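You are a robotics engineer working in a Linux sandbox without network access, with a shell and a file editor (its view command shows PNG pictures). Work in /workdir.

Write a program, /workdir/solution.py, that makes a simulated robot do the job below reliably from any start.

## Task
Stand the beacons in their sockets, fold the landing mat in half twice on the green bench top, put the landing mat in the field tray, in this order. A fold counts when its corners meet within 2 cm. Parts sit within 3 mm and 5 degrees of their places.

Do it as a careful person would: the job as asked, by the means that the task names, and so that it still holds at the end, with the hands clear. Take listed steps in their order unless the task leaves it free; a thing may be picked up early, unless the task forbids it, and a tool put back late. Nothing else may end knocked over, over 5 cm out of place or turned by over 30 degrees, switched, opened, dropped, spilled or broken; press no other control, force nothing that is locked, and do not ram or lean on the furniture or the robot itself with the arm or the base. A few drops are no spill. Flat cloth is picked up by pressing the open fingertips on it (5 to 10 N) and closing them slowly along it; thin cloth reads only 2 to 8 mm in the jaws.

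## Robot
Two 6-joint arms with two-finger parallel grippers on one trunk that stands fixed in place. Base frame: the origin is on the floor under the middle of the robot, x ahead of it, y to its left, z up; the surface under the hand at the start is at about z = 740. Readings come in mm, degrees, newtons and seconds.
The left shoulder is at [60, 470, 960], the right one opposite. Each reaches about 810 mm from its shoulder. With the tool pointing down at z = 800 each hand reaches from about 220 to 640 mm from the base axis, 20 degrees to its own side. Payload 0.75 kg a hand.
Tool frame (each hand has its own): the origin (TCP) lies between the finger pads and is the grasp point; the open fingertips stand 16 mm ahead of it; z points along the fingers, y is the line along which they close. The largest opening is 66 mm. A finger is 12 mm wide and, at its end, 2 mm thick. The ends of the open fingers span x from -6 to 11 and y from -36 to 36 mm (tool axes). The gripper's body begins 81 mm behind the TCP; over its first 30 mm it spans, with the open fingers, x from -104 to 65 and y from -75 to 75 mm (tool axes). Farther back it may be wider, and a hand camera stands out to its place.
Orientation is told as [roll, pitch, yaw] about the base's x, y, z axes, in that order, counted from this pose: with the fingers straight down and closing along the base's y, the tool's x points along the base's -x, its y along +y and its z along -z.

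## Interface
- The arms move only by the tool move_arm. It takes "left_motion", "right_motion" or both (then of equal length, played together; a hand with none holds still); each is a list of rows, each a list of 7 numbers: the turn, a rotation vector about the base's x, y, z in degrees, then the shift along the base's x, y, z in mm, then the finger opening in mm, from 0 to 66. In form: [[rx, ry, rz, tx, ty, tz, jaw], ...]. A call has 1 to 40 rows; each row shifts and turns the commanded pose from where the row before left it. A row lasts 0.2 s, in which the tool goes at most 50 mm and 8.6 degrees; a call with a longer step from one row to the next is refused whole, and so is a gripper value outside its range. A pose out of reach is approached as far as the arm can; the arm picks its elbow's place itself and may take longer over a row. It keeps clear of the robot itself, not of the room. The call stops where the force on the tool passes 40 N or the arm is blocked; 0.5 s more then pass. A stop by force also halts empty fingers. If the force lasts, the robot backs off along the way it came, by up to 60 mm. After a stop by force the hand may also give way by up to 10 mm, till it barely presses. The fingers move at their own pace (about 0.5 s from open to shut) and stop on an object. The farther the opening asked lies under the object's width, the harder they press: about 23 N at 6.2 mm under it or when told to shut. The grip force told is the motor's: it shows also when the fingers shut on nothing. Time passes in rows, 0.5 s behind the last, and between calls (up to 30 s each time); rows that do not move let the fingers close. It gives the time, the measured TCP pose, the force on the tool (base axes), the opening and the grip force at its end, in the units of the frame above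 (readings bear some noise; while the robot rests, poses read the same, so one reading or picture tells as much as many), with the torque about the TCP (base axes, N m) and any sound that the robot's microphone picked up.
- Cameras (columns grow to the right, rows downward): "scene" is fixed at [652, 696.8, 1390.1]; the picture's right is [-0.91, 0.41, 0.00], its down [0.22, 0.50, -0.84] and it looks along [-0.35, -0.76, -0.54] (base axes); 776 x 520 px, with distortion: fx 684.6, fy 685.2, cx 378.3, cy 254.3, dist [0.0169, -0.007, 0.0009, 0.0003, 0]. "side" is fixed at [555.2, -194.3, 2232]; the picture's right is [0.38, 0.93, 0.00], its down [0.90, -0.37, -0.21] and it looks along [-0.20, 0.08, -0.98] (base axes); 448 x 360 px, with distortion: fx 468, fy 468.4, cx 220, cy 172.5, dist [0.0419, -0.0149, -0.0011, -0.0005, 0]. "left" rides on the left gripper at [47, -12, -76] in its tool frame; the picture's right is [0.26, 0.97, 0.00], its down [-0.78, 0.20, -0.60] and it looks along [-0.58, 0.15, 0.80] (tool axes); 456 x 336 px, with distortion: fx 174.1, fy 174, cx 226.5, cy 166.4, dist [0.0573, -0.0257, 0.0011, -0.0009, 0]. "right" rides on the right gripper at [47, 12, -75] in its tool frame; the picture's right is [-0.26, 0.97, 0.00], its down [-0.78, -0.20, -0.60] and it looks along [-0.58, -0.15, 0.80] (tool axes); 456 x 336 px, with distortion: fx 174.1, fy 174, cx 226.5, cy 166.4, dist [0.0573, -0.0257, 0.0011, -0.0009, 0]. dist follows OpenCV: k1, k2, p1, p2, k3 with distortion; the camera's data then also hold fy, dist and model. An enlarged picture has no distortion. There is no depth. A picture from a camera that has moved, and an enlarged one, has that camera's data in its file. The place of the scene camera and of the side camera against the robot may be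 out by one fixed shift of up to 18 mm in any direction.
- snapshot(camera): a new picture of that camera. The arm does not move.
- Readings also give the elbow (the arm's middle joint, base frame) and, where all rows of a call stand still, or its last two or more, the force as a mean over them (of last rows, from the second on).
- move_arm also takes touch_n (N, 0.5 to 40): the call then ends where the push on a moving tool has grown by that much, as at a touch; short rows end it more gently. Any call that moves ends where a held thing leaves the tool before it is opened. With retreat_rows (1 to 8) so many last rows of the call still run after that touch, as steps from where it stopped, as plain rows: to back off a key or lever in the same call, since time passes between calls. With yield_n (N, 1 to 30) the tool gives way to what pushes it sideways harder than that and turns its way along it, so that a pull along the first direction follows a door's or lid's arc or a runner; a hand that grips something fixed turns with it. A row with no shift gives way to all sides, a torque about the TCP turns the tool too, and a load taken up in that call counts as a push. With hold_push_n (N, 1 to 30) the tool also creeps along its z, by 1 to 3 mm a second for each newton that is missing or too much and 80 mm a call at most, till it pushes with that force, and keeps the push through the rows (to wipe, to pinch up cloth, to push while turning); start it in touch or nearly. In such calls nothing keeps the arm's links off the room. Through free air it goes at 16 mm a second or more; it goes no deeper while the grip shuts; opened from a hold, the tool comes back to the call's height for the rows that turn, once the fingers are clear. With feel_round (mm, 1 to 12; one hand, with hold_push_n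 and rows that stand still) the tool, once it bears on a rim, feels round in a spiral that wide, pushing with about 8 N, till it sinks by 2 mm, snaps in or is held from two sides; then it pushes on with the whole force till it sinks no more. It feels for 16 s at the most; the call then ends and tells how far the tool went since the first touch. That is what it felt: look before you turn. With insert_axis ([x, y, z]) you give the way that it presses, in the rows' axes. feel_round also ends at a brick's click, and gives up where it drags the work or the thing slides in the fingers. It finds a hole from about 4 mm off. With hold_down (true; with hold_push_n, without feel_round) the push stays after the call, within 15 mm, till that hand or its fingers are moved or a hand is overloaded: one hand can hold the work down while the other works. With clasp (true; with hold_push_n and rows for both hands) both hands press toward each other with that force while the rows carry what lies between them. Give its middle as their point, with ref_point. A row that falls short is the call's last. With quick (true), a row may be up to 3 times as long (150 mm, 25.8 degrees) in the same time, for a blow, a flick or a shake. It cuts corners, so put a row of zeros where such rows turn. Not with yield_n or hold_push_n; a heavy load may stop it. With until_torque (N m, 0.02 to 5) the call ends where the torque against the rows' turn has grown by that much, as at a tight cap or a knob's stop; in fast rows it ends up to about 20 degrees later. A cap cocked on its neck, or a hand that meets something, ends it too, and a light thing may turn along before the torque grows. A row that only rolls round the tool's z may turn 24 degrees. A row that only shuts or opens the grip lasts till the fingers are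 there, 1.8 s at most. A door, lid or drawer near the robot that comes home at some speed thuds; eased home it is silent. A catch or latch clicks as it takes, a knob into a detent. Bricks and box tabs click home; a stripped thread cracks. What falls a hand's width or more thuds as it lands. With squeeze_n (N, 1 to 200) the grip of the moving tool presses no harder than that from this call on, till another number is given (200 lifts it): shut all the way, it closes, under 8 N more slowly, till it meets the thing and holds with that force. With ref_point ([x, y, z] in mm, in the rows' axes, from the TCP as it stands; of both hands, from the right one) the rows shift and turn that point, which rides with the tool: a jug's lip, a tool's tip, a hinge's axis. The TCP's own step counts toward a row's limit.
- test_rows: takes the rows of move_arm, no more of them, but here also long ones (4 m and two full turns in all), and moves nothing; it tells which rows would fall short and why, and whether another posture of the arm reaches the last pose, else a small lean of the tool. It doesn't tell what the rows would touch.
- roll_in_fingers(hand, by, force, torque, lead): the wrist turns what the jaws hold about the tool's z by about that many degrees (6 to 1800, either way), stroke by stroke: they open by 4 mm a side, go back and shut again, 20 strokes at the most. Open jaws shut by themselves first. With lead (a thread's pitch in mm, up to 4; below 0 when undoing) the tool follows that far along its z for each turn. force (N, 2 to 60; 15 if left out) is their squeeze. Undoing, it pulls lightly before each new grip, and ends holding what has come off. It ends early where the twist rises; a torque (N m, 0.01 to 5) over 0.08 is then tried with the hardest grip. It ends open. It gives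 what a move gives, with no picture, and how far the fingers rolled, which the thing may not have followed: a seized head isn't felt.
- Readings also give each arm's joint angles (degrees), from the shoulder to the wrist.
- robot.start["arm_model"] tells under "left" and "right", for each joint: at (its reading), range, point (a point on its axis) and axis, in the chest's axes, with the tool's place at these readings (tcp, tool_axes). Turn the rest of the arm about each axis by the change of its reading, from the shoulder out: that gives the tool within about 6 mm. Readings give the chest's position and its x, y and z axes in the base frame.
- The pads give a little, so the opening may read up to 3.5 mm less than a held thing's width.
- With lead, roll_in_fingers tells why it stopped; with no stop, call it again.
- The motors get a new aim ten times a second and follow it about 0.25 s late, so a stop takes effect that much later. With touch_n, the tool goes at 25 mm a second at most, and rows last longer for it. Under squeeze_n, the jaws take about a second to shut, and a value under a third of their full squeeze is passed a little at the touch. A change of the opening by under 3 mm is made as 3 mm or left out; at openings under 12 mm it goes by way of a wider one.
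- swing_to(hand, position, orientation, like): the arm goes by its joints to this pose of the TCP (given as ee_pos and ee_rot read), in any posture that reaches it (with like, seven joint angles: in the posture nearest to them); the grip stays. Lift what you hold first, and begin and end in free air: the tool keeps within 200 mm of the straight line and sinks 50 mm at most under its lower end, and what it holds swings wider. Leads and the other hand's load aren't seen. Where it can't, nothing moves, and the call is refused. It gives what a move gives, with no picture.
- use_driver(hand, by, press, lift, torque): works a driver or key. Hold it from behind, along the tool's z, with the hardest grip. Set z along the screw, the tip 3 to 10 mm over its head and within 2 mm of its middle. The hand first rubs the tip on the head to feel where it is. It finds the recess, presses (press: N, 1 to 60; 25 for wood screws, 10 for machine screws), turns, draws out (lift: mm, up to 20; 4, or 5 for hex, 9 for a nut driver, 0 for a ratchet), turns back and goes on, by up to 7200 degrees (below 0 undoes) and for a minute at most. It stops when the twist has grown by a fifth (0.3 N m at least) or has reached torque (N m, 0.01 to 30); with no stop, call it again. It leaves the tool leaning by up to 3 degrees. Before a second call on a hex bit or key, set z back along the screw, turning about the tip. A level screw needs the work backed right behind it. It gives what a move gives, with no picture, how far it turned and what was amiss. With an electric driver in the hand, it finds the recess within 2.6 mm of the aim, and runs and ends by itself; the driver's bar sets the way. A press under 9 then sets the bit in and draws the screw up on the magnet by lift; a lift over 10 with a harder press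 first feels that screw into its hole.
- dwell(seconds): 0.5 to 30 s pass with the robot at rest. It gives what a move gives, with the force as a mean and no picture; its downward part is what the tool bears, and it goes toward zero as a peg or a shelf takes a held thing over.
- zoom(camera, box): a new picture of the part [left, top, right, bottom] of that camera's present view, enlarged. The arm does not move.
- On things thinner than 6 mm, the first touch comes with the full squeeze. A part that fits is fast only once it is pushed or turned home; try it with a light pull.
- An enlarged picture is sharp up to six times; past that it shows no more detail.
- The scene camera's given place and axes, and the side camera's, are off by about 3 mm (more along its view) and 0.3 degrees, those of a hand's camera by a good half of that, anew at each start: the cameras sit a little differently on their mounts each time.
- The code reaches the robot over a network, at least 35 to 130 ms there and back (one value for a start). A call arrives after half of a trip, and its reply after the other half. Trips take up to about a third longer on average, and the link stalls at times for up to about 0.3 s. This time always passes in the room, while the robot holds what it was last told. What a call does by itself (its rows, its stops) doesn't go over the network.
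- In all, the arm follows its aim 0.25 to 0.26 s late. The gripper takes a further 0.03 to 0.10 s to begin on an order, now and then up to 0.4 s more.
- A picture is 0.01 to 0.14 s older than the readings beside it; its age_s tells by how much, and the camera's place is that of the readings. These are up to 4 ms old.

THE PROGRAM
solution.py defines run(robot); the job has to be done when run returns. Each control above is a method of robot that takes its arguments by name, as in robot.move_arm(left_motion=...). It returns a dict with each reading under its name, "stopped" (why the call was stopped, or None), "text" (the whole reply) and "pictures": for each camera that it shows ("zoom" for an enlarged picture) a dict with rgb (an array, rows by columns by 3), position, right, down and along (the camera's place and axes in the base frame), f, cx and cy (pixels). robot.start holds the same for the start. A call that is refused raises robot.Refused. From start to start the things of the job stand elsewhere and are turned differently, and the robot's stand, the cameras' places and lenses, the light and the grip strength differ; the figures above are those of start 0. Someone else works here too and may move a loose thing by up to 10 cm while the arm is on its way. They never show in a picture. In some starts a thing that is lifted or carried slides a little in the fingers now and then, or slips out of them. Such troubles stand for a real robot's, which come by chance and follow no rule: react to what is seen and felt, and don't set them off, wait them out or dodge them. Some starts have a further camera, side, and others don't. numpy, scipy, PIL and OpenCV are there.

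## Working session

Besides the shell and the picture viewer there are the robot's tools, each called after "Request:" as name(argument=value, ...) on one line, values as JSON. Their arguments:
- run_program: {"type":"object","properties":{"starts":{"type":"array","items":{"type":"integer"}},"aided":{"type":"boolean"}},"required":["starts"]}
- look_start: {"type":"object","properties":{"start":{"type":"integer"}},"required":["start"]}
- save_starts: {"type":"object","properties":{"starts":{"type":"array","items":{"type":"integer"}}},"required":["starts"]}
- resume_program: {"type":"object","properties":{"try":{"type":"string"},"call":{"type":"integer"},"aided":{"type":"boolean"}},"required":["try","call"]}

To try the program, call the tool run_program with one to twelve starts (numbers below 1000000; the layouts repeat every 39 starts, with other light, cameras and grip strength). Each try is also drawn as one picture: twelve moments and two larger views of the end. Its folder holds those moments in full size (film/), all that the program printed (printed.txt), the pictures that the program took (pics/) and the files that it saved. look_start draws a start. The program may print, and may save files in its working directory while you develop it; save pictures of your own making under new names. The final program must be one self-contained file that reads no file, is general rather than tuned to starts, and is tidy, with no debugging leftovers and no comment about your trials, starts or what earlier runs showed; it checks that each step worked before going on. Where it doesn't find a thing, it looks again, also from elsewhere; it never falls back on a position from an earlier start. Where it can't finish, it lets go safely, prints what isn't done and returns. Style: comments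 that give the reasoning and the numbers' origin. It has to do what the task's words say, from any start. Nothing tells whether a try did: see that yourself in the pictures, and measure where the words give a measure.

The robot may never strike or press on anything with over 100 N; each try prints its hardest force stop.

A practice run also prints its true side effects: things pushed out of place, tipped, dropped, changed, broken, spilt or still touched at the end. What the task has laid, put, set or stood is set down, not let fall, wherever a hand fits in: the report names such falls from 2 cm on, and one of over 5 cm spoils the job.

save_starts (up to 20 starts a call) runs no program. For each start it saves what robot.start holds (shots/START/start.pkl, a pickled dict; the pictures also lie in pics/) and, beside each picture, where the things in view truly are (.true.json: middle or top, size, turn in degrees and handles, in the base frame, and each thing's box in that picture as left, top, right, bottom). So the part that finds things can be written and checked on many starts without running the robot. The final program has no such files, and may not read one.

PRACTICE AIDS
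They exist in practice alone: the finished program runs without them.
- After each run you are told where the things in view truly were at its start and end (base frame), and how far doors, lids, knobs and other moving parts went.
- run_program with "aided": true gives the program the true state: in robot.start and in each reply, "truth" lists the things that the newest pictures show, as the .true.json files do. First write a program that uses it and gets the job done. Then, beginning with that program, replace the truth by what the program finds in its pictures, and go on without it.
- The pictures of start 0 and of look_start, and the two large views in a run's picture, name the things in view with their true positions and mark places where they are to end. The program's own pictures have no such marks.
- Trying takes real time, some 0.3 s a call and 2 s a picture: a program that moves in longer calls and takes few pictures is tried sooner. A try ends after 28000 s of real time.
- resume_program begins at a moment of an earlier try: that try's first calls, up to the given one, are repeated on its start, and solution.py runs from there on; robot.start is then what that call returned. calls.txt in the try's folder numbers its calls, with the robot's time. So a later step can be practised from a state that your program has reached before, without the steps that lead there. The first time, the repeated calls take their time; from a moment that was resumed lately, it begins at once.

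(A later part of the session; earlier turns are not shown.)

View /workdir/view/a.png

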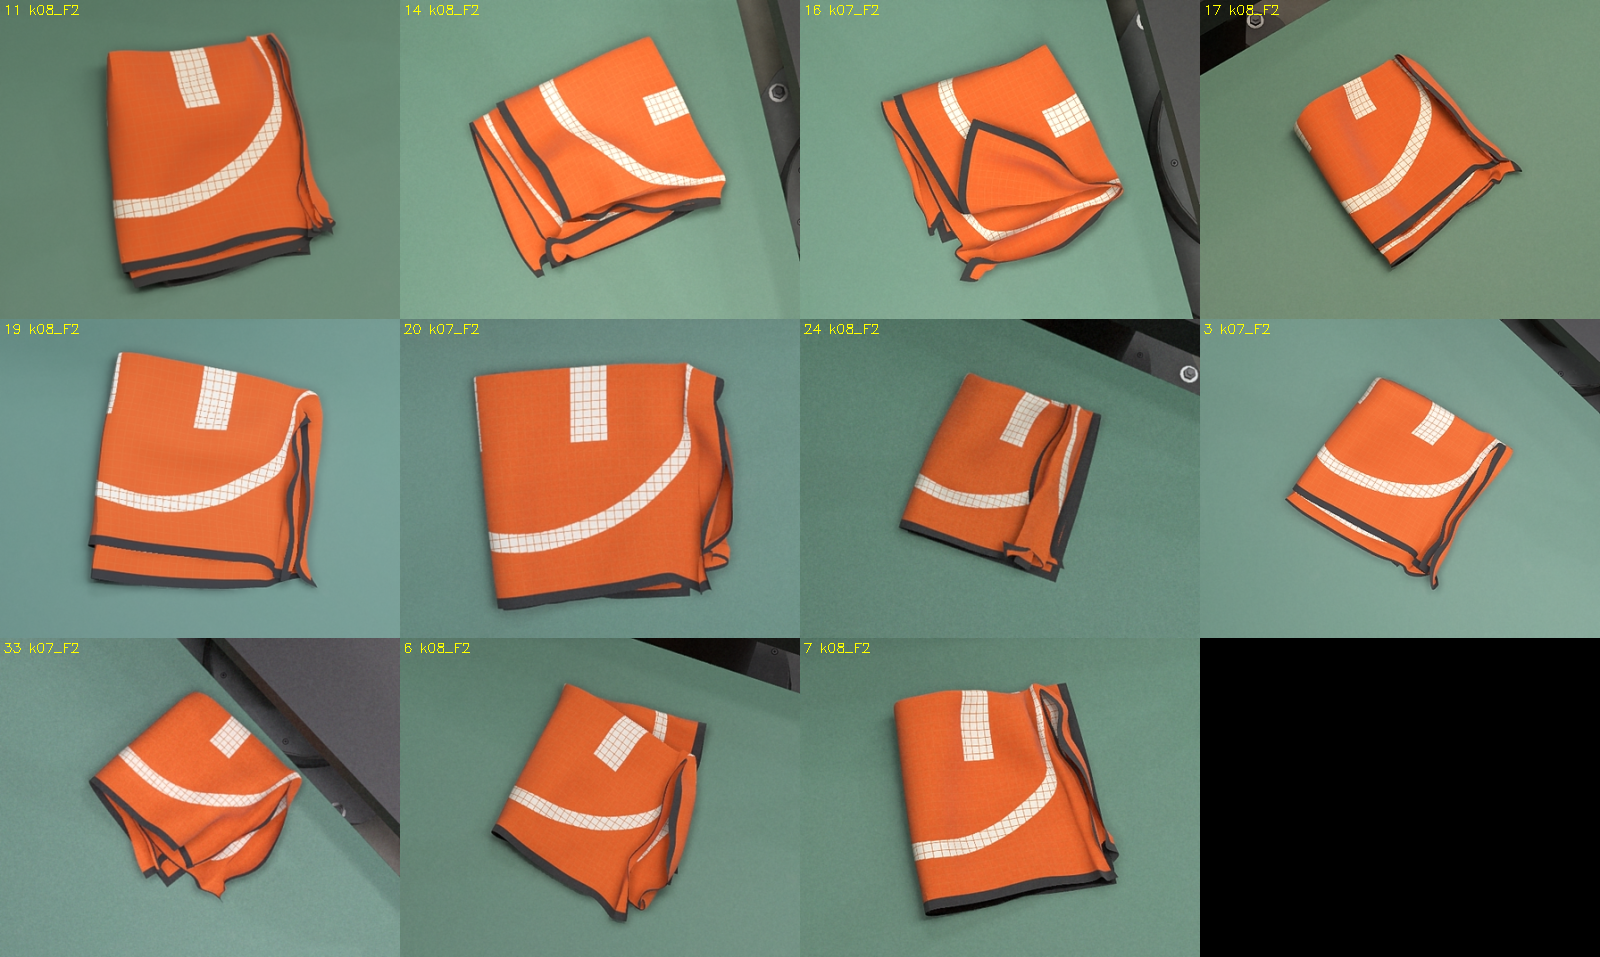

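```bash
cd /workdir && sed -n '/def fold_over/,/def fold_again/p' dev/old_60_030.py; for s in 11 3 17 6; do grep -E "^(F2 holds|  DOWN|  SHUT|  EASED|PINCH|DRAWN|BEFORE|AIM|  LEVEL|holds)" runs/030_start$s/log.txt | tail -14 | cut -c1-220; done
```

```text
    def fold_over(self, targets, length, over):
        """Lay the held edge on the far one, along an arc about the crease that is to form.
        `targets` are the far corners, each with its way out, for the hands that look for them;
        `over(back, height)` gives both poses that far short of the targets."""
        rig = self.rig

        def arc(angle):
            forward, height = (length / 2 - 14) * way(angle)
            return length / 2 - forward, height

        for points, reach in (((arc(100), arc(80)), 80), ((arc(50),), 45), (((36, 58),), 22)):
            self.move([over(*point) for point in points], step=22.0)
            for side, (guess, outward) in targets.items():
                tip = corner_near(rig.hand_view(side)[0], guess, outward, reach)
                targets[side] = guess if tip is None else tip, outward
                say('AIM', side, tip is not None, rnd(targets[side][0]), 'nearest true', rnd(min(own()[:, :2] - targets[side][0], key=norm)))  #DEV
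        self.move([over(DEV["flop"] + 4, 30)], step=18.0)
        self.move([over(DEV['flop'], 14)])
        rig.settle(over(DEV['flop'], DEV['low']), within=2.5, degrees=2, tries=2)
        self.check(SIDES)
        dev_state(rig, 'BEFORE', hands=list(targets)); say('  aim', rnd([t[0] for t in targets.values()]))  #DEV
        rig.set_jaws(dict.fromkeys(SIDES, 10))
        if DEV['wipe']:
            ahead = over(DEV['flop'] - DEV['wipe'], DEV['low'])
            rig.go(ahead, step=9.0)
            dev_state(rig, 'WIPED')  #DEV
        rig.rise(SIDES, 90, 20.0)

    def fold_once(self):
        holds = self.take_near_edge()
        insets = {side: hold.inset + 1 for side, hold in holds.items()}
        span = MAT + 2 - sum(insets.values())
        self.spread(span - 3)
        targets = {side: (np.array([420.0, MIDLINE + 172 * out]), np.array([1.0, out])) for side, out in OUTWARD.items()}

        def over(back, height):
            edge = targets["left"][0] - targets["right"][0]
            along, extra = unit(edge), max(0.0, norm(edge) - sum(insets.values()) - span) / 2
            return {side: reaching(side, at_height(targets[side][0] - out * (insets[side] + extra) * along
                                                   + back * left_of(along), BENCH + height),
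                                   tool_axes(heading_of(-out * along))) for side, out in OUTWARD.items()}

        self.fold_over(targets, MAT - holds["left"].bite, over)

    def end_holds(self, strip):
        """The strip is only 155 mm wide. The right hand stands on its open corner; the left leans
        in from the robot's side to the crease, as far as it takes to clear the right."""
        corners = sorted((c.tip for c in strip.corners()), key=lambda p: p[1])
        (crease, pair), far_end = sorted(corners[:2], key=lambda p: p[0]), corners[2:]
        lengthwise = unit(sum(far_end) - crease - pair)
        across = -left_of(lengthwise)

        def holds(left, right):
            return {"left": Hold(crease + 15 * across, across, lengthwise, 0.0, left, DEV['jaws2'], outside=3.0),
                    "right": Hold(pair, across, lengthwise, -15.0, right, DEV['jaws2'], outside=3.0)}

        def margin(holds):
            poses = {side: hold.pose() for side, hold in holds.items()}
            return min(gap_between(*poses.values()) - 10, stand_clearance(poses["left"]),
                       *(reach_to_spare(*item) + 5 for item in poses.items()), 16)

        holds = max((holds(left, right) for right in range(0, -21, -4) for left in range(16, 43, 2)), key=margin)
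        say('F2 holds', rnd([h.edge for h in holds.values()]), [h.lean for h in holds.values()], 'gap', rnd(gap_between(holds["left"].pose(), holds["right"].pose())), 'spare', rnd([reach_to_spare(s, holds[s].pose()) for s in SIDES]), 'stand', rnd(stand_clearance(holds['left'].pose())))  #DEV
        return holds

    def fold_again(self, strip):
BEFORE [[452, 224, 13], [451, -102, 8], [469, -108, 0], [460, 231, 0]] tips [[451, 222, 9], [453, -90, 9]] far 338 open 0.47
F2 holds [[322, -108], [454, -106]] [36, 0] gap 45 spare [7, 49] stand 26
  LEVEL left z 9.9 off -5.0 [(1.7, 12), (1.3, 8), (0.7, 26), (0.4, 8), (-0.3, 10), (-1.2, -68)]
  LEVEL right z -1.4 off 2.0 [(2.7, 15), (2.1, 31), (1.6, 17), (1.0, 20), (0.5, -39), (0.5, 0)]
  DOWN [[0, 307, 1], [11, -24, 15], [16, -30, 0], [0, 312, 0]] tips [455, -75, 0] spread 343
  SHUT 2.1 [[-12, 276, 1], [14, 0, 15], [11, 0, 1], [-11, 282, 0]] tips [455, -71, 1] spread 283
PINCH [('left', 1.9, 19.3, 5, [326, -91, 760]), ('right', 2.1, 19.8, -13, [454, -72, 761])]
  EASED [[-8, 272, 1], [15, 0, 34], [12, 1, 20], [-9, 277, 0]] tips [454, -72, 21] spread 281
DRAWN [[425, 67, 5], [481, -161, 142], [478, -161, 128], [424, 72, 0]] tips [[335, -194, 127], [466, -159, 129]] far 271 open 0.33
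AIM right True [420, 66] nearest true [4, 0]
AIM right True [419, 67] nearest true [5, -1]
AIM right True [421, 67] nearest true [3, -1]
BEFORE [[423, 64, 1], [419, 48, 18], [415, 53, 5], [425, 65, 0]] tips [[282, 23, 50], [406, 52, 7]] far 16 open 0.18
PINCH [('right', 1.7, 19.2, 2, [377, -65, 761])]
BEFORE [[448, 243, 14], [441, -98, 13], [457, -106, 0], [457, 248, 0]] tips [[448, 233, 8], [444, -95, 8]] far 354 open 0.43
F2 holds [[329, -108], [463, -95]] [36, 0] gap 48 spare [7, 35] stand 33
  LEVEL left z 7.8 off -4.9 [(1.7, 13), (1.5, 7), (0.7, 41), (0.2, -35), (-0.1, -67)]
  LEVEL right z 4.2 off 2.8 [(3.4, 17), (2.6, 16), (1.9, 13), (1.2, -4), (0.9, -28)]
  DOWN [[-4, 320, 6], [13, -18, 8], [6, -30, 1], [-8, 323, 0]] tips [459, -73, 0] spread 353
  SHUT 2.2 [[-12, 281, 8], [11, -1, 23], [3, 2, 2], [-13, 284, 0]] tips [457, -67, 0] spread 287
PINCH [('left', 2.2, 19.7, 6, [333, -83, 755]), ('right', 2.2, 20.1, -14, [459, -67, 761])]
  EASED [[-7, 274, 7], [11, -1, 44], [3, 2, 22], [-9, 276, 0]] tips [459, -67, 21] spread 281
DRAWN [[441, 84, 2], [478, -159, 151], [470, -156, 130], [439, 83, 0]] tips [[342, -185, 112], [467, -158, 128]] far 274 open 0.32
AIM right True [445, 80] nearest true [-5, -2]
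AIM right False [445, 80] nearest true [-5, -2]
AIM right True [440, 81] nearest true [1, -3]
BEFORE [[439, 79, 0], [443, 64, 32], [434, 77, 15], [441, 77, 0]] tips [[302, 64, 7], [426, 78, 9]] far 16 open 0.17
PINCH [('right', 2.0, 21.2, 0, [398, -43, 761])]
  LEVEL left z 2.8 off 7.0 [(2.3, 18), (1.5, 20), (1.2, 15), (0.4, 26), (-0.6, -26)]
  LEVEL right z 2.3 off 1.8 [(3.2, 21), (2.3, 16), (1.7, 25), (1.1, -13), (0.9, -38)]
  DOWN [[-10, 318, 1], [18, -15, 14], [9, -30, 0], [-8, 317, 0]] tips [415, -77, 0] spread 349
  SHUT 2.2 [[-14, 283, 2], [13, -2, 19], [3, -2, 1], [-15, 286, 0]] tips [415, -73, 0] spread 289
PINCH [('left', 2.0, 22.0, -1, [287, -81, 758]), ('right', 2.0, 21.4, -12, [414, -73, 760])]
  EASED [[-5, 278, 2], [14, -2, 38], [4, -3, 20], [-9, 281, 0]] tips [414, -73, 20] spread 287
DRAWN [[410, 70, 2], [439, -162, 147], [429, -162, 128], [410, 70, 0]] tips [[296, -179, 113], [426, -159, 129]] far 265 open 0.31
AIM right True [414, 59] nearest true [0, 1]
AIM right True [412, 58] nearest true [2, 2]
AIM right False [412, 58] nearest true [3, 1]
BEFORE [[419, 62, 2], [419, 30, 25], [407, 33, 7], [416, 59, 0]] tips [[277, 28, 4], [401, 35, 4]] far 28 open 0.19
PINCH [('right', 0.0, 16.6, 0, [358, -29, 762])]
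  LEVEL right z 0.1 off 7.5 [(0.0, -31), (3.5, 36), (3.4, -16), (3.0, -23)]
PINCH [('right', 2.2, 14.0, 3, [359, -26, 757])]
  LEVEL left z 1.5 off 0.0 [(2.1, -18), (2.2, 26), (1.9, -12), (1.0, -70), (0.8, -42)]
  LEVEL right z 0.1 off 2.5 [(3.0, 13), (2.2, 9), (1.6, 15), (0.9, 10), (0.5, -33)]
  DOWN [[-35, 313, 2], [9, -21, 9], [17, -18, 0], [-31, 320, 0]] tips [431, -83, 0] spread 344
  SHUT 1.6 [[-58, 279, 3], [-6, -4, 10], [13, -2, 4], [-52, 288, 1]] tips [432, -78, 1] spread 296
PINCH [('left', 1.9, 19.2, 4, [299, -94, 757]), ('right', 1.6, 18.3, -11, [432, -81, 757])]
  EASED [[-57, 277, 2], [-5, -4, 27], [13, -2, 21], [-50, 286, 0]] tips [432, -81, 17] spread 296
DRAWN [[372, 75, 2], [441, -161, 136], [460, -159, 130], [380, 82, 0]] tips [[313, -185, 117], [446, -156, 127]] far 285 open 0.3
AIM right False [430, 47] nearest true [-49, 28]
AIM right False [430, 47] nearest true [-48, 27]
AIM right False [430, 47] nearest true [7, -38]
BEFORE [[375, 72, 6], [417, 27, 22], [436, 30, 17], [382, 74, 0]] tips [[291, 19, 10], [423, 33, 13]] far 71 open 0.19
PINCH [('right', 0.0, 19.5, 2, [325, -54, 760])]
  LEVEL right z 1.3 off 6.0 [(0.3, -19), (3.2, 44), (2.9, -4), (2.6, -6), (2.0, -30)]
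PINCH [('right', 1.9, 19.2, 3, [327, -50, 760])]
```

```bash
cd /workdir && cat dev/e19.py; sed -n '/def gather/,/into the tray/p' dev/old_60_027.py; for d in runs/027_start*; do echo "== $d $(grep -E '^VAR' $d/log.txt)"; sed -n '/^F2=/,$p' $d/log.txt | grep -E "^(F2=|G[0-9]*=|G |IN=|S[0-9]=|  DOWN|  SHUT|  UP|  EASED|  HELD|  OPEN|  LIFT|GAVE)" | cut -c1-135 | head -14; done
```

```text
STARTS = [1, 17, 3, 6, 7, 20, 11, 14, 16, 19, 24, 33]
def run(robot):
    try: job(robot)
    except Trouble as t: say('GAVE UP', t); print('GAVE UP', t)
def job(robot):
    n = STARTS.index(which(robot)); DEV['quiet'] = True
    DEV['beyond'] = dict(left=-5, right=11); DEV['shift'] = 4; DEV['midjaws'] = 58.0; DEV['taut'] = (0, 8)[n // 6]; DEV['gjaws'] = 50.0; DEV['sjaws'] = (30.0, 38.0)[n // 3 % 2]
    kinds = (('d', 'v'), ('x', 'y'), ('xo', 'yo'))[n % 3]
    say('VAR', kinds, DEV['taut'], DEV['sjaws'])
    rig = Rig(robot); room = Room(rig); room.survey(); set_frame(room, room.look_at_mat())
    Beacons(rig, room).run(); say('BEACONS done', rig.readings['clock'])
    f = Folding(rig, room)
    lower = f.fold_once()
    strip = f.look((200, -300), (600, 200)); t = own(); dev_state(rig, 'F1', (290, -250), (510, 130))
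    say('FOLD1 err', rnd(t[0] - t[3]), rnd(t[1] - t[2]), 'open', opened())
    f.fold_again(strip, lower)
    def look(tag, low=(220, -280), high=(580, 180)):
        packet = f.look(low, high); c = own()[:, :2].mean(0) - 25; dev_state(rig, tag, c - 85, c + 85); report(tag + '='); return packet
    packet = look('F2')
    if spread(own()) > 90: raise Trouble('fold 2')
    DEV['down'] = True
    for k, kind in enumerate(kinds):
        f.close_corners(packet, 'left', kind); packet = look('G%d' % k)
    DEV['down'] = False
    f.stow(packet); c = room.tray.middle; look('IN', c - 140, c + 140)
== runs/027_start1 VAR ('d', 'v') 0 30.0
F2= [[11, -2, 3], [-9, -4, 0], [-4, 15, 10], [1, -9, 3]] at [447, 9] spread 26 flat 25 open 0.19
G d tip [437, 27] hull [452, 33] edge [437, 27] lean 5
  DOWN [[38, 6, 3], [16, 6, 0], [19, 25, 0], [26, 1, 2]] tips [425, -3, 0] spread 27
  SHUT 6.0 [[24, 16, 13], [16, 14, 0], [-1, 20, 1], [20, 10, 2]] tips [421, -8, 0] spread 28
G0= [[9, 0, 10], [0, 0, 0], [-14, 7, 6], [6, -6, 2]] at [438, 13] spread 25 flat 24 open 0.18
G v tip [449, 21] hull [463, 27] edge [447, 9] lean -15
  DOWN [[7, -6, 2], [-2, -6, 0], [-16, 2, 4], [4, -12, 2]] tips [440, 19, 0] spread 24
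  SHUT 2.4 [[-1, -3, 0], [-4, -8, 0], [-19, 6, 5], [-8, -7, 2]] tips [440, 19, 0] spread 21
G1= [[10, 1, 3], [3, -5, 0], [-14, 8, 8], [0, -4, 4]] at [431, 18] spread 25 flat 25 open 0.17
IN= [[13, -5, 5], [-4, 7, 5], [-13, 4, 15], [3, -6, 8]] at [443, -392] spread 29 flat 27 open 0.16
== runs/027_start11 VAR ('d', 'v') 8 30.0
F2= [[2, 2, 12], [-10, -6, 0], [10, 1, 9], [-3, 2, 8]] at [469, 6] spread 23 flat 22 open 0.19
G d tip [476, 9] hull [480, 15] edge [476, 9] lean 15
  DOWN [[20, 25, 1], [7, 17, 0], [28, 26, 1], [17, 26, 0]] tips [454, -21, 0] spread 22
  SHUT 2.1 [[-1, 17, 0], [0, 12, 0], [6, 12, 0], [-3, 4, 2]] tips [453, -24, 0] spread 13
G0= [[-6, 7, 1], [-1, 1, 0], [10, 2, 0], [-4, -9, 5]] at [453, -7] spread 19 flat 18 open 0.16
G v tip [489, -27] hull [506, -9] edge [486, -23] lean 5
  DOWN [[-1, -66, 1], [3, -72, 0], [14, -71, 0], [0, -82, 5]] tips [450, 65, 0] spread 19
  SHUT 0.0 [[-5, -61, 1], [-1, -67, 0], [10, -66, 0], [-4, -77, 5]] tips [453, 61, -7] spread 19
G1= [[-5, 7, 1], [-1, 0, 0], [10, 1, 0], [-4, -9, 6]] at [454, -7] spread 19 flat 18 open 0.16
IN= [[-6, -3, 10], [-7, 5, 8], [12, 7, 4], [1, -10, 8]] at [432, -414] spread 21 flat 20 open 0.15
== runs/027_start14 VAR ('x', 'y') 8 30.0
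F2= [[39, 1, 1], [14, -15, 1], [-25, 7, 0], [-27, 8, 0]] at [428, 15] spread 66 flat 66 open 0.2
G x tip [465, 17] hull [468, 17] edge [469, 1] lean 15
  DOWN [[23, 14, 0], [-5, 4, 0], [-46, 25, 0], [-50, 29, 0]] tips [449, -4, 0] spread 74
  SHUT 1.9 [[-4, 11, 0], [-4, 2, 0], [-12, 27, 0], [-24, 31, 2]] tips [447, -6, 0] spread 35
G0= [[17, -6, 0], [11, -16, 0], [-9, 9, 0], [-20, 13, 0]] at [443, 14] spread 42 flat 42 open 0.18
G y tip [464, 8] hull [474, 25] edge [458, 26] lean 10
  DOWN [[18, 22, 4], [0, 15, 0], [-21, 40, 0], [-31, 44, 0]] tips [456, -17, 0] spread 53
  SHUT 1.9 [[9, -4, 17], [-4, 27, 0], [-14, 43, 3], [-26, 52, 2]] tips [456, -22, 1] spread 68
G1= [[21, -24, 24], [2, -8, 0], [-6, 13, 0], [-17, 19, 0]] at [442, 16] spread 63 flat 58 open 0.18
IN= [[41, -30, 29], [-10, -16, 5], [-13, 19, 4], [-18, 27, 4]] at [414, -437] spread 86 flat 82 open 0.16
== runs/027_start16 VAR ('xo', 'yo') 8 30.0
F2= [[25, 7, 0], [-31, -7, 0], [-5, -7, 1], [11, 6, 0]] at [440, 6] spread 57 flat 57 open 0.19
G xo tip [462, 13] hull [464, 16] edge [465, 0] lean 15
  DOWN [[32, 15, 0], [-26, 3, 0], [0, 3, 1], [15, 15, 0]] tips [438, -6, 0] spread 59
  SHUT 1.9 [[10, 18, 0], [-8, 4, 0], [-4, 0, 1], [-4, 13, 1]] tips [434, -9, 0] spread 23
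G0= [[20, 9, 0], [-10, -5, 0], [-9, -9, 5], [-1, 5, 0]] at [438, 4] spread 33 flat 33 open 0.18
G yo tip [457, 9] hull [464, 13] edge [448, 13] lean 20
  DOWN [[23, 27, 0], [-17, 16, 0], [-17, 14, 4], [-9, 24, 0]] tips [450, -21, 0] spread 42
  SHUT 1.9 [[-2, 18, 3], [-15, 6, 0], [-12, 10, 8], [-10, 1, 1]] tips [451, -25, 0] spread 19
G1= [[6, 15, 0], [-5, -1, 0], [2, 2, 3], [-4, -15, 2]] at [437, -12] spread 32 flat 32 open 0.16
IN= [[4, 19, 4], [-5, -3, 4], [5, -1, 9], [-5, -16, 5]] at [445, -410] spread 35 flat 35 open 0.16
== runs/027_start17 VAR ('x', 'y') 0 30.0
F2= [[1, -5, 18], [0, -10, 9], [7, 18, 23], [-9, -2, 11]] at [421, 19] spread 32 flat 29 open 0.19
G x tip [424, 43] hull [423, 50] edge [427, 35] lean 0
  DOWN [[16, -16, 15], [13, -20, 5], [18, 10, 6], [4, -14, 6]] tips [409, 28, 0] spread 30
  SHUT 1.8 [[27, -13, 14], [23, -16, 6], [0, 4, 11], [6, -14, 18]] tips [406, 23, 0] spread 32
G0= [[11, -5, 14], [6, -8, 5], [-11, 16, 7], [-6, -2, 18]] at [425, 20] spread 31 flat 30 open 0.18
G y tip [410, 42] hull [423, 52] edge [408, 47] lean 0
  DOWN [[19, -10, 10], [16, -11, 0], [-3, 12, 4], [6, -9, 13]] tips [418, 23, 0] spread 32
  SHUT 1.8 [[0, 8, 6], [13, -1, 0], [0, -7, 11], [-4, -9, 16]] tips [418, 19, 1] spread 25
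G1= [[-1, 7, 9], [6, -1, 1], [-1, -1, 12], [-4, -6, 17]] at [419, 24] spread 20 flat 13 open 0.17
IN= [[5, 9, 16], [6, -1, 9], [-8, 1, 22], [-4, -8, 24]] at [447, -389] spread 21 flat 19 open 0.16
== runs/027_start19 VAR ('d', 'v') 8 38.0
F2= [[16, 11, 9], [-19, -19, 0], [10, -4, 2], [-6, 11, 0]] at [447, -3] spread 47 flat 46 open 0.17
G d tip [468, 12] hull [474, 20] edge [468, 12] lean 15
  DOWN [[25, 30, 6], [-16, 2, 0], [14, 16, 0], [3, 32, 0]] tips [445, -24, 0] spread 50
  SHUT 2.1 [[-1, 23, 6], [-6, 11, 0], [0, 1, 1], [-1, 22, 2]] tips [442, -28, 0] spread 23
G0= [[4, 9, 4], [-8, -4, 0], [1, -14, 4], [3, 10, 0]] at [444, -6] spread 25 flat 24 open 0.16
G v tip [486, -25] hull [504, -4] edge [485, -18] lean 10
  DOWN [[-2, -61, 4], [-15, -74, 0], [-7, -84, 4], [-3, -60, 0]] tips [451, 64, 0] spread 25
  SHUT 24.7 [[-1, -62, 4], [-14, -75, 0], [-6, -85, 4], [-2, -61, 0]] tips [449, 66, -21] spread 25
G1= [[5, 9, 4], [-8, -4, 0], [0, -14, 4], [4, 10, 0]] at [444, -6] spread 25 flat 24 open 0.16
IN= [[3, 10, 9], [-4, 4, 4], [5, -20, 7], [-3, 7, 4]] at [440, -429] spread 30 flat 30 open 0.14
== runs/027_start20 VAR ('xo', 'yo') 0 38.0
F2= [[17, -2, 11], [-18, -17, 9], [6, 11, 0], [-5, 9, 11]] at [449, 12] spread 38 flat 38 open 0.18
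G xo tip [471, 13] hull [475, 25] edge [475, 9] lean 15
  DOWN [[31, 5, 1], [-7, -12, 0], [21, 18, 0], [9, 14, 2]] tips [440, 3, 0] spread 42
  SHUT 1.9 [[5, 6, 1], [5, -11, 0], [2, 14, 5], [2, 12, 2]] tips [436, 0, 0] spread 25
G0= [[11, 1, 1], [-9, -17, 1], [1, 9, 5], [-2, 7, 9]] at [447, 9] spread 28 flat 28 open 0.16
G yo tip [464, 12] hull [478, 17] edge [462, 18] lean 20
  DOWN [[7, 33, 2], [-23, 16, 1], [-12, 41, 6], [-12, 39, 8]] tips [464, -26, 0] spread 35
  SHUT 1.9 [[-6, 13, 1], [-23, 15, 0], [-2, 25, 4], [-9, 31, 10]] tips [463, -28, 0] spread 24
G1= [[8, -8, 1], [-13, -10, 0], [6, 5, 2], [-1, 13, 7]] at [451, 0] spread 26 flat 25 open 0.14
IN= [[-2, -6, 5], [-3, -2, 4], [8, 1, 8], [-3, 7, 11]] at [452, -476] spread 14 flat 13 open 0.13
== runs/027_start24 VAR ('x', 'y') 8 38.0
F2= [[81, -2, 0], [-12, -41, 2], [-7, 19, 7], [-63, 24, 3]] at [396, 15] spread 147 flat 146 open 0.21
GAVE UP fold 2
== runs/027_start3 VAR ('xo', 'yo') 0 30.0
F2= [[74, -5, 4], [-18, 5, 0], [-15, -19, 0], [-41, 19, 1]] at [409, 11] spread 117 flat 117 open 0.21
GAVE UP fold 2
== runs/027_start33 VAR ('xo', 'yo') 8 38.0
F2= [[31, 13, 14], [-16, -27, 0], [-7, 10, 0], [-7, 5, 1]] at [406, 0] spread 63 flat 61 open 0.18
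G xo tip [445, 7] hull [459, 25] edge [462, 10] lean 10
  DOWN [[23, 12, 0], [-26, -27, 0], [-15, 10, 0], [-14, 1, 1]] tips [417, -2, 0] spread 63
  SHUT 1.7 [[2, 9, 4], [-19, -24, 0], [1, 12, 0], [-2, 1, 0]] tips [412, -5, 0] spread 41
G0= [[10, 9, 6], [-15, -27, 0], [2, 12, 0], [3, 5, 0]] at [409, 0] spread 44 flat 44 open 0.16
G yo tip [449, -1] hull [460, 18] edge [444, 18] lean 15
  DOWN [[-19, 22, 9], [-49, -12, 0], [-32, 26, 0], [-28, 19, 1]] tips [446, -17, 0] spread 47
  SHUT 1.9 [[-30, 2, 13], [-50, 6, 0], [-33, 42, 0], [-31, 38, 2]] tips [447, -21, 1] spread 42
G1= [[10, -8, 14], [-15, -19, 0], [2, 16, 0], [3, 12, 0]] at [409, 5] spread 39 flat 39 open 0.16
IN= [[7, -14, 8], [-17, -1, 4], [6, 10, 4], [3, 5, 6]] at [439, -420] spread 28 flat 27 open 0.14
== runs/027_start6 VAR ('d', 'v') 0 38.0
F2= [[-4, 10, 17], [-13, -1, 0], [18, -1, 6], [0, -9, 6]] at [412, 9] spread 32 flat 31 open 0.17
G d tip [429, 10] hull [431, 22] edge [429, 10] lean 5
  DOWN [[3, 33, 12], [-8, 25, 0], [23, 22, 0], [7, 15, 2]] tips [410, -18, 0] spread 31
  SHUT 1.9 [[-17, 8, 20], [0, 28, 0], [4, -1, 1], [-4, 0, 3]] tips [408, -23, 0] spread 33
G0= [[-15, -3, 16], [1, 20, 0], [9, -10, 1], [4, -8, 5]] at [404, -6] spread 31 flat 30 open 0.15
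G v tip [411, 19] hull [428, 26] edge [413, 6] lean -25
  DOWN [[-24, -14, 18], [-11, 8, 0], [-2, -20, 1], [-7, -18, 4]] tips [415, 4, 0] spread 31
  SHUT 1.6 [[-29, -14, 17], [-2, 0, 0], [-6, -18, 2], [-8, -15, 5]] tips [413, 6, -1] spread 35
G1= [[-16, -4, 17], [6, 15, 0], [6, -8, 2], [4, -4, 5]] at [399, -3] spread 33 flat 28 open 0.15
IN= [[-12, 1, 22], [0, 19, 4], [5, -11, 6], [7, -9, 6]] at [438, -434] spread 30 flat 29 open 0.13
== runs/027_start7 VAR ('x', 'y') 0 38.0
F2= [[62, 10, 3], [24, -4, 0], [-40, -32, 7], [-45, 27, 0]] at [389, 5] spread 111 flat 111 open 0.23
GAVE UP fold 2
```

```bash
cd /workdir && python3 dev/kv.py 4 480 0 $(for s in 1 17 3 6 7 20 11 14 16 19 24 33; do ls runs/040_start$s/k*_F1.pkl; done); for s in 1 20 16 33; do grep -E "^(AIM (left|right)|HALF|BEFORE|PINCH|LAID)" runs/040_start$s/log.txt | grep -v "AIM right" | head -10 | cut -c1-200; done
```

```text
PINCH [('left', 1.5, 21.0, 15, [323, 209, 759]), ('right', 1.5, 21.1, 15, [363, -91, 758])]
LAID [[293, 186, 130], [284, -167, 105], [545, -174, 0], [543, 160, 0]] tips [[288, 177, 120], [290, -158, 118]] far 333 open 0.7
HALF [[565, 294, 128], [557, -50, 99], [308, -55, 8], [350, 248, 0]] tips [[559, 286, 118], [562, -43, 117]] far 305 open 0.66
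AIM left True [332, 253] nearest true [21, -3] upper [6, 9, 137]
AIM left True [334, 257] nearest true [20, -7] upper [6, 7, 121]
AIM left True [337, 261] nearest true [19, -8] upper [6, 8, 82]
AIM left True [338, 265] nearest true [18, -8] upper [5, 7, 46]
AIM left True [340, 267] nearest true [17, -9] upper [6, 7, 28]
BEFORE [[349, 257, 20], [316, -48, 1], [304, -55, 0], [358, 257, 0]] tips [[343, 249, 10], [309, -36, 10]] far 316 open 0.38
PINCH [('left', 1.9, 19.8, 17, [340, 243, 760]), ('right', 1.5, 20.7, 18, [327, -49, 760])]
LAID [[290, 180, 132], [283, -167, 109], [546, -170, 7], [543, 164, 1]] tips [[290, 174, 123], [293, -154, 120]] far 333 open 0.69
HALF [[563, 290, 124], [549, -49, 93], [304, -54, 0], [364, 242, 1]] tips [[561, 281, 115], [559, -44, 113]] far 302 open 0.69
AIM left True [351, 278] nearest true [22, -36] upper [1, 6, 141]
AIM left True [357, 274] nearest true [20, -36] upper [1, 6, 121]
AIM left True [360, 274] nearest true [17, -38] upper [2, 8, 81]
AIM left True [358, 273] nearest true [18, -36] upper [3, 8, 43]
AIM left True [358, 273] nearest true [18, -36] upper [3, 7, 27]
BEFORE [[362, 261, 19], [294, -44, 0], [298, -55, 0], [374, 236, 1]] tips [[359, 253, 9], [307, -36, 9]] far 301 open 0.39
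PINCH [('left', 0.0, 25.8, 16, [277, 282, 760]), ('right', 1.8, 19.5, 16, [345, -5, 758])]
PINCH [('left', 1.8, 20.2, 16, [293, 283, 760])]
LAID [[289, 176, 133], [290, -176, 120], [506, -160, 0], [486, 188, 0]] tips [[289, 174, 120], [290, -156, 122]] far 348 open 0.57
HALF [[560, 286, 130], [563, -57, 99], [375, -35, 16], [382, 290, 9]] tips [[560, 285, 116], [559, -42, 112]] far 324 open 0.53
AIM left False [318, 295] nearest true [84, 13] upper [0, 2, 142]
AIM left False [318, 295] nearest true [80, 16] upper [-1, 2, 127]
AIM left False [318, 295] nearest true [75, 18] upper [-1, 2, 83]
AIM left False [318, 295] nearest true [76, 17] upper [-1, 2, 45]
AIM left False [318, 295] nearest true [77, 16] upper [-1, 1, 32]
BEFORE [[325, 278, 22], [374, -31, 1], [358, -39, 0], [393, 312, 13]] tips [[325, 276, 9], [362, -12, 1]] far 352 open 0.33
PINCH [('left', 1.4, 22.9, 13, [316, 313, 759]), ('right', 1.7, 22.6, 17, [283, 17, 758])]
LAID [[288, 183, 121], [282, -170, 114], [553, -179, 11], [546, 158, 0]] tips [[291, 178, 116], [289, -157, 120]] far 337 open 0.71
HALF [[562, 296, 123], [555, -53, 106], [305, -61, 0], [339, 263, 23]] tips [[561, 286, 119], [564, -42, 117]] far 326 open 0.69
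AIM left True [340, 266] nearest true [7, -3] upper [0, 9, 132]
AIM left True [346, 269] nearest true [4, -6] upper [0, 7, 114]
AIM left True [350, 270] nearest true [3, -6] upper [0, 8, 79]
AIM left True [349, 268] nearest true [1, -6] upper [1, 8, 36]
AIM left True [349, 269] nearest true [0, -6] upper [1, 7, 22]
BEFORE [[353, 261, 14], [299, -55, 4], [302, -61, 0], [346, 260, 14]] tips [[352, 253, 10], [310, -44, 10]] far 323 open 0.4
PINCH [('right', 0.0, 12.6, 3, [443, -49, 760])]
```

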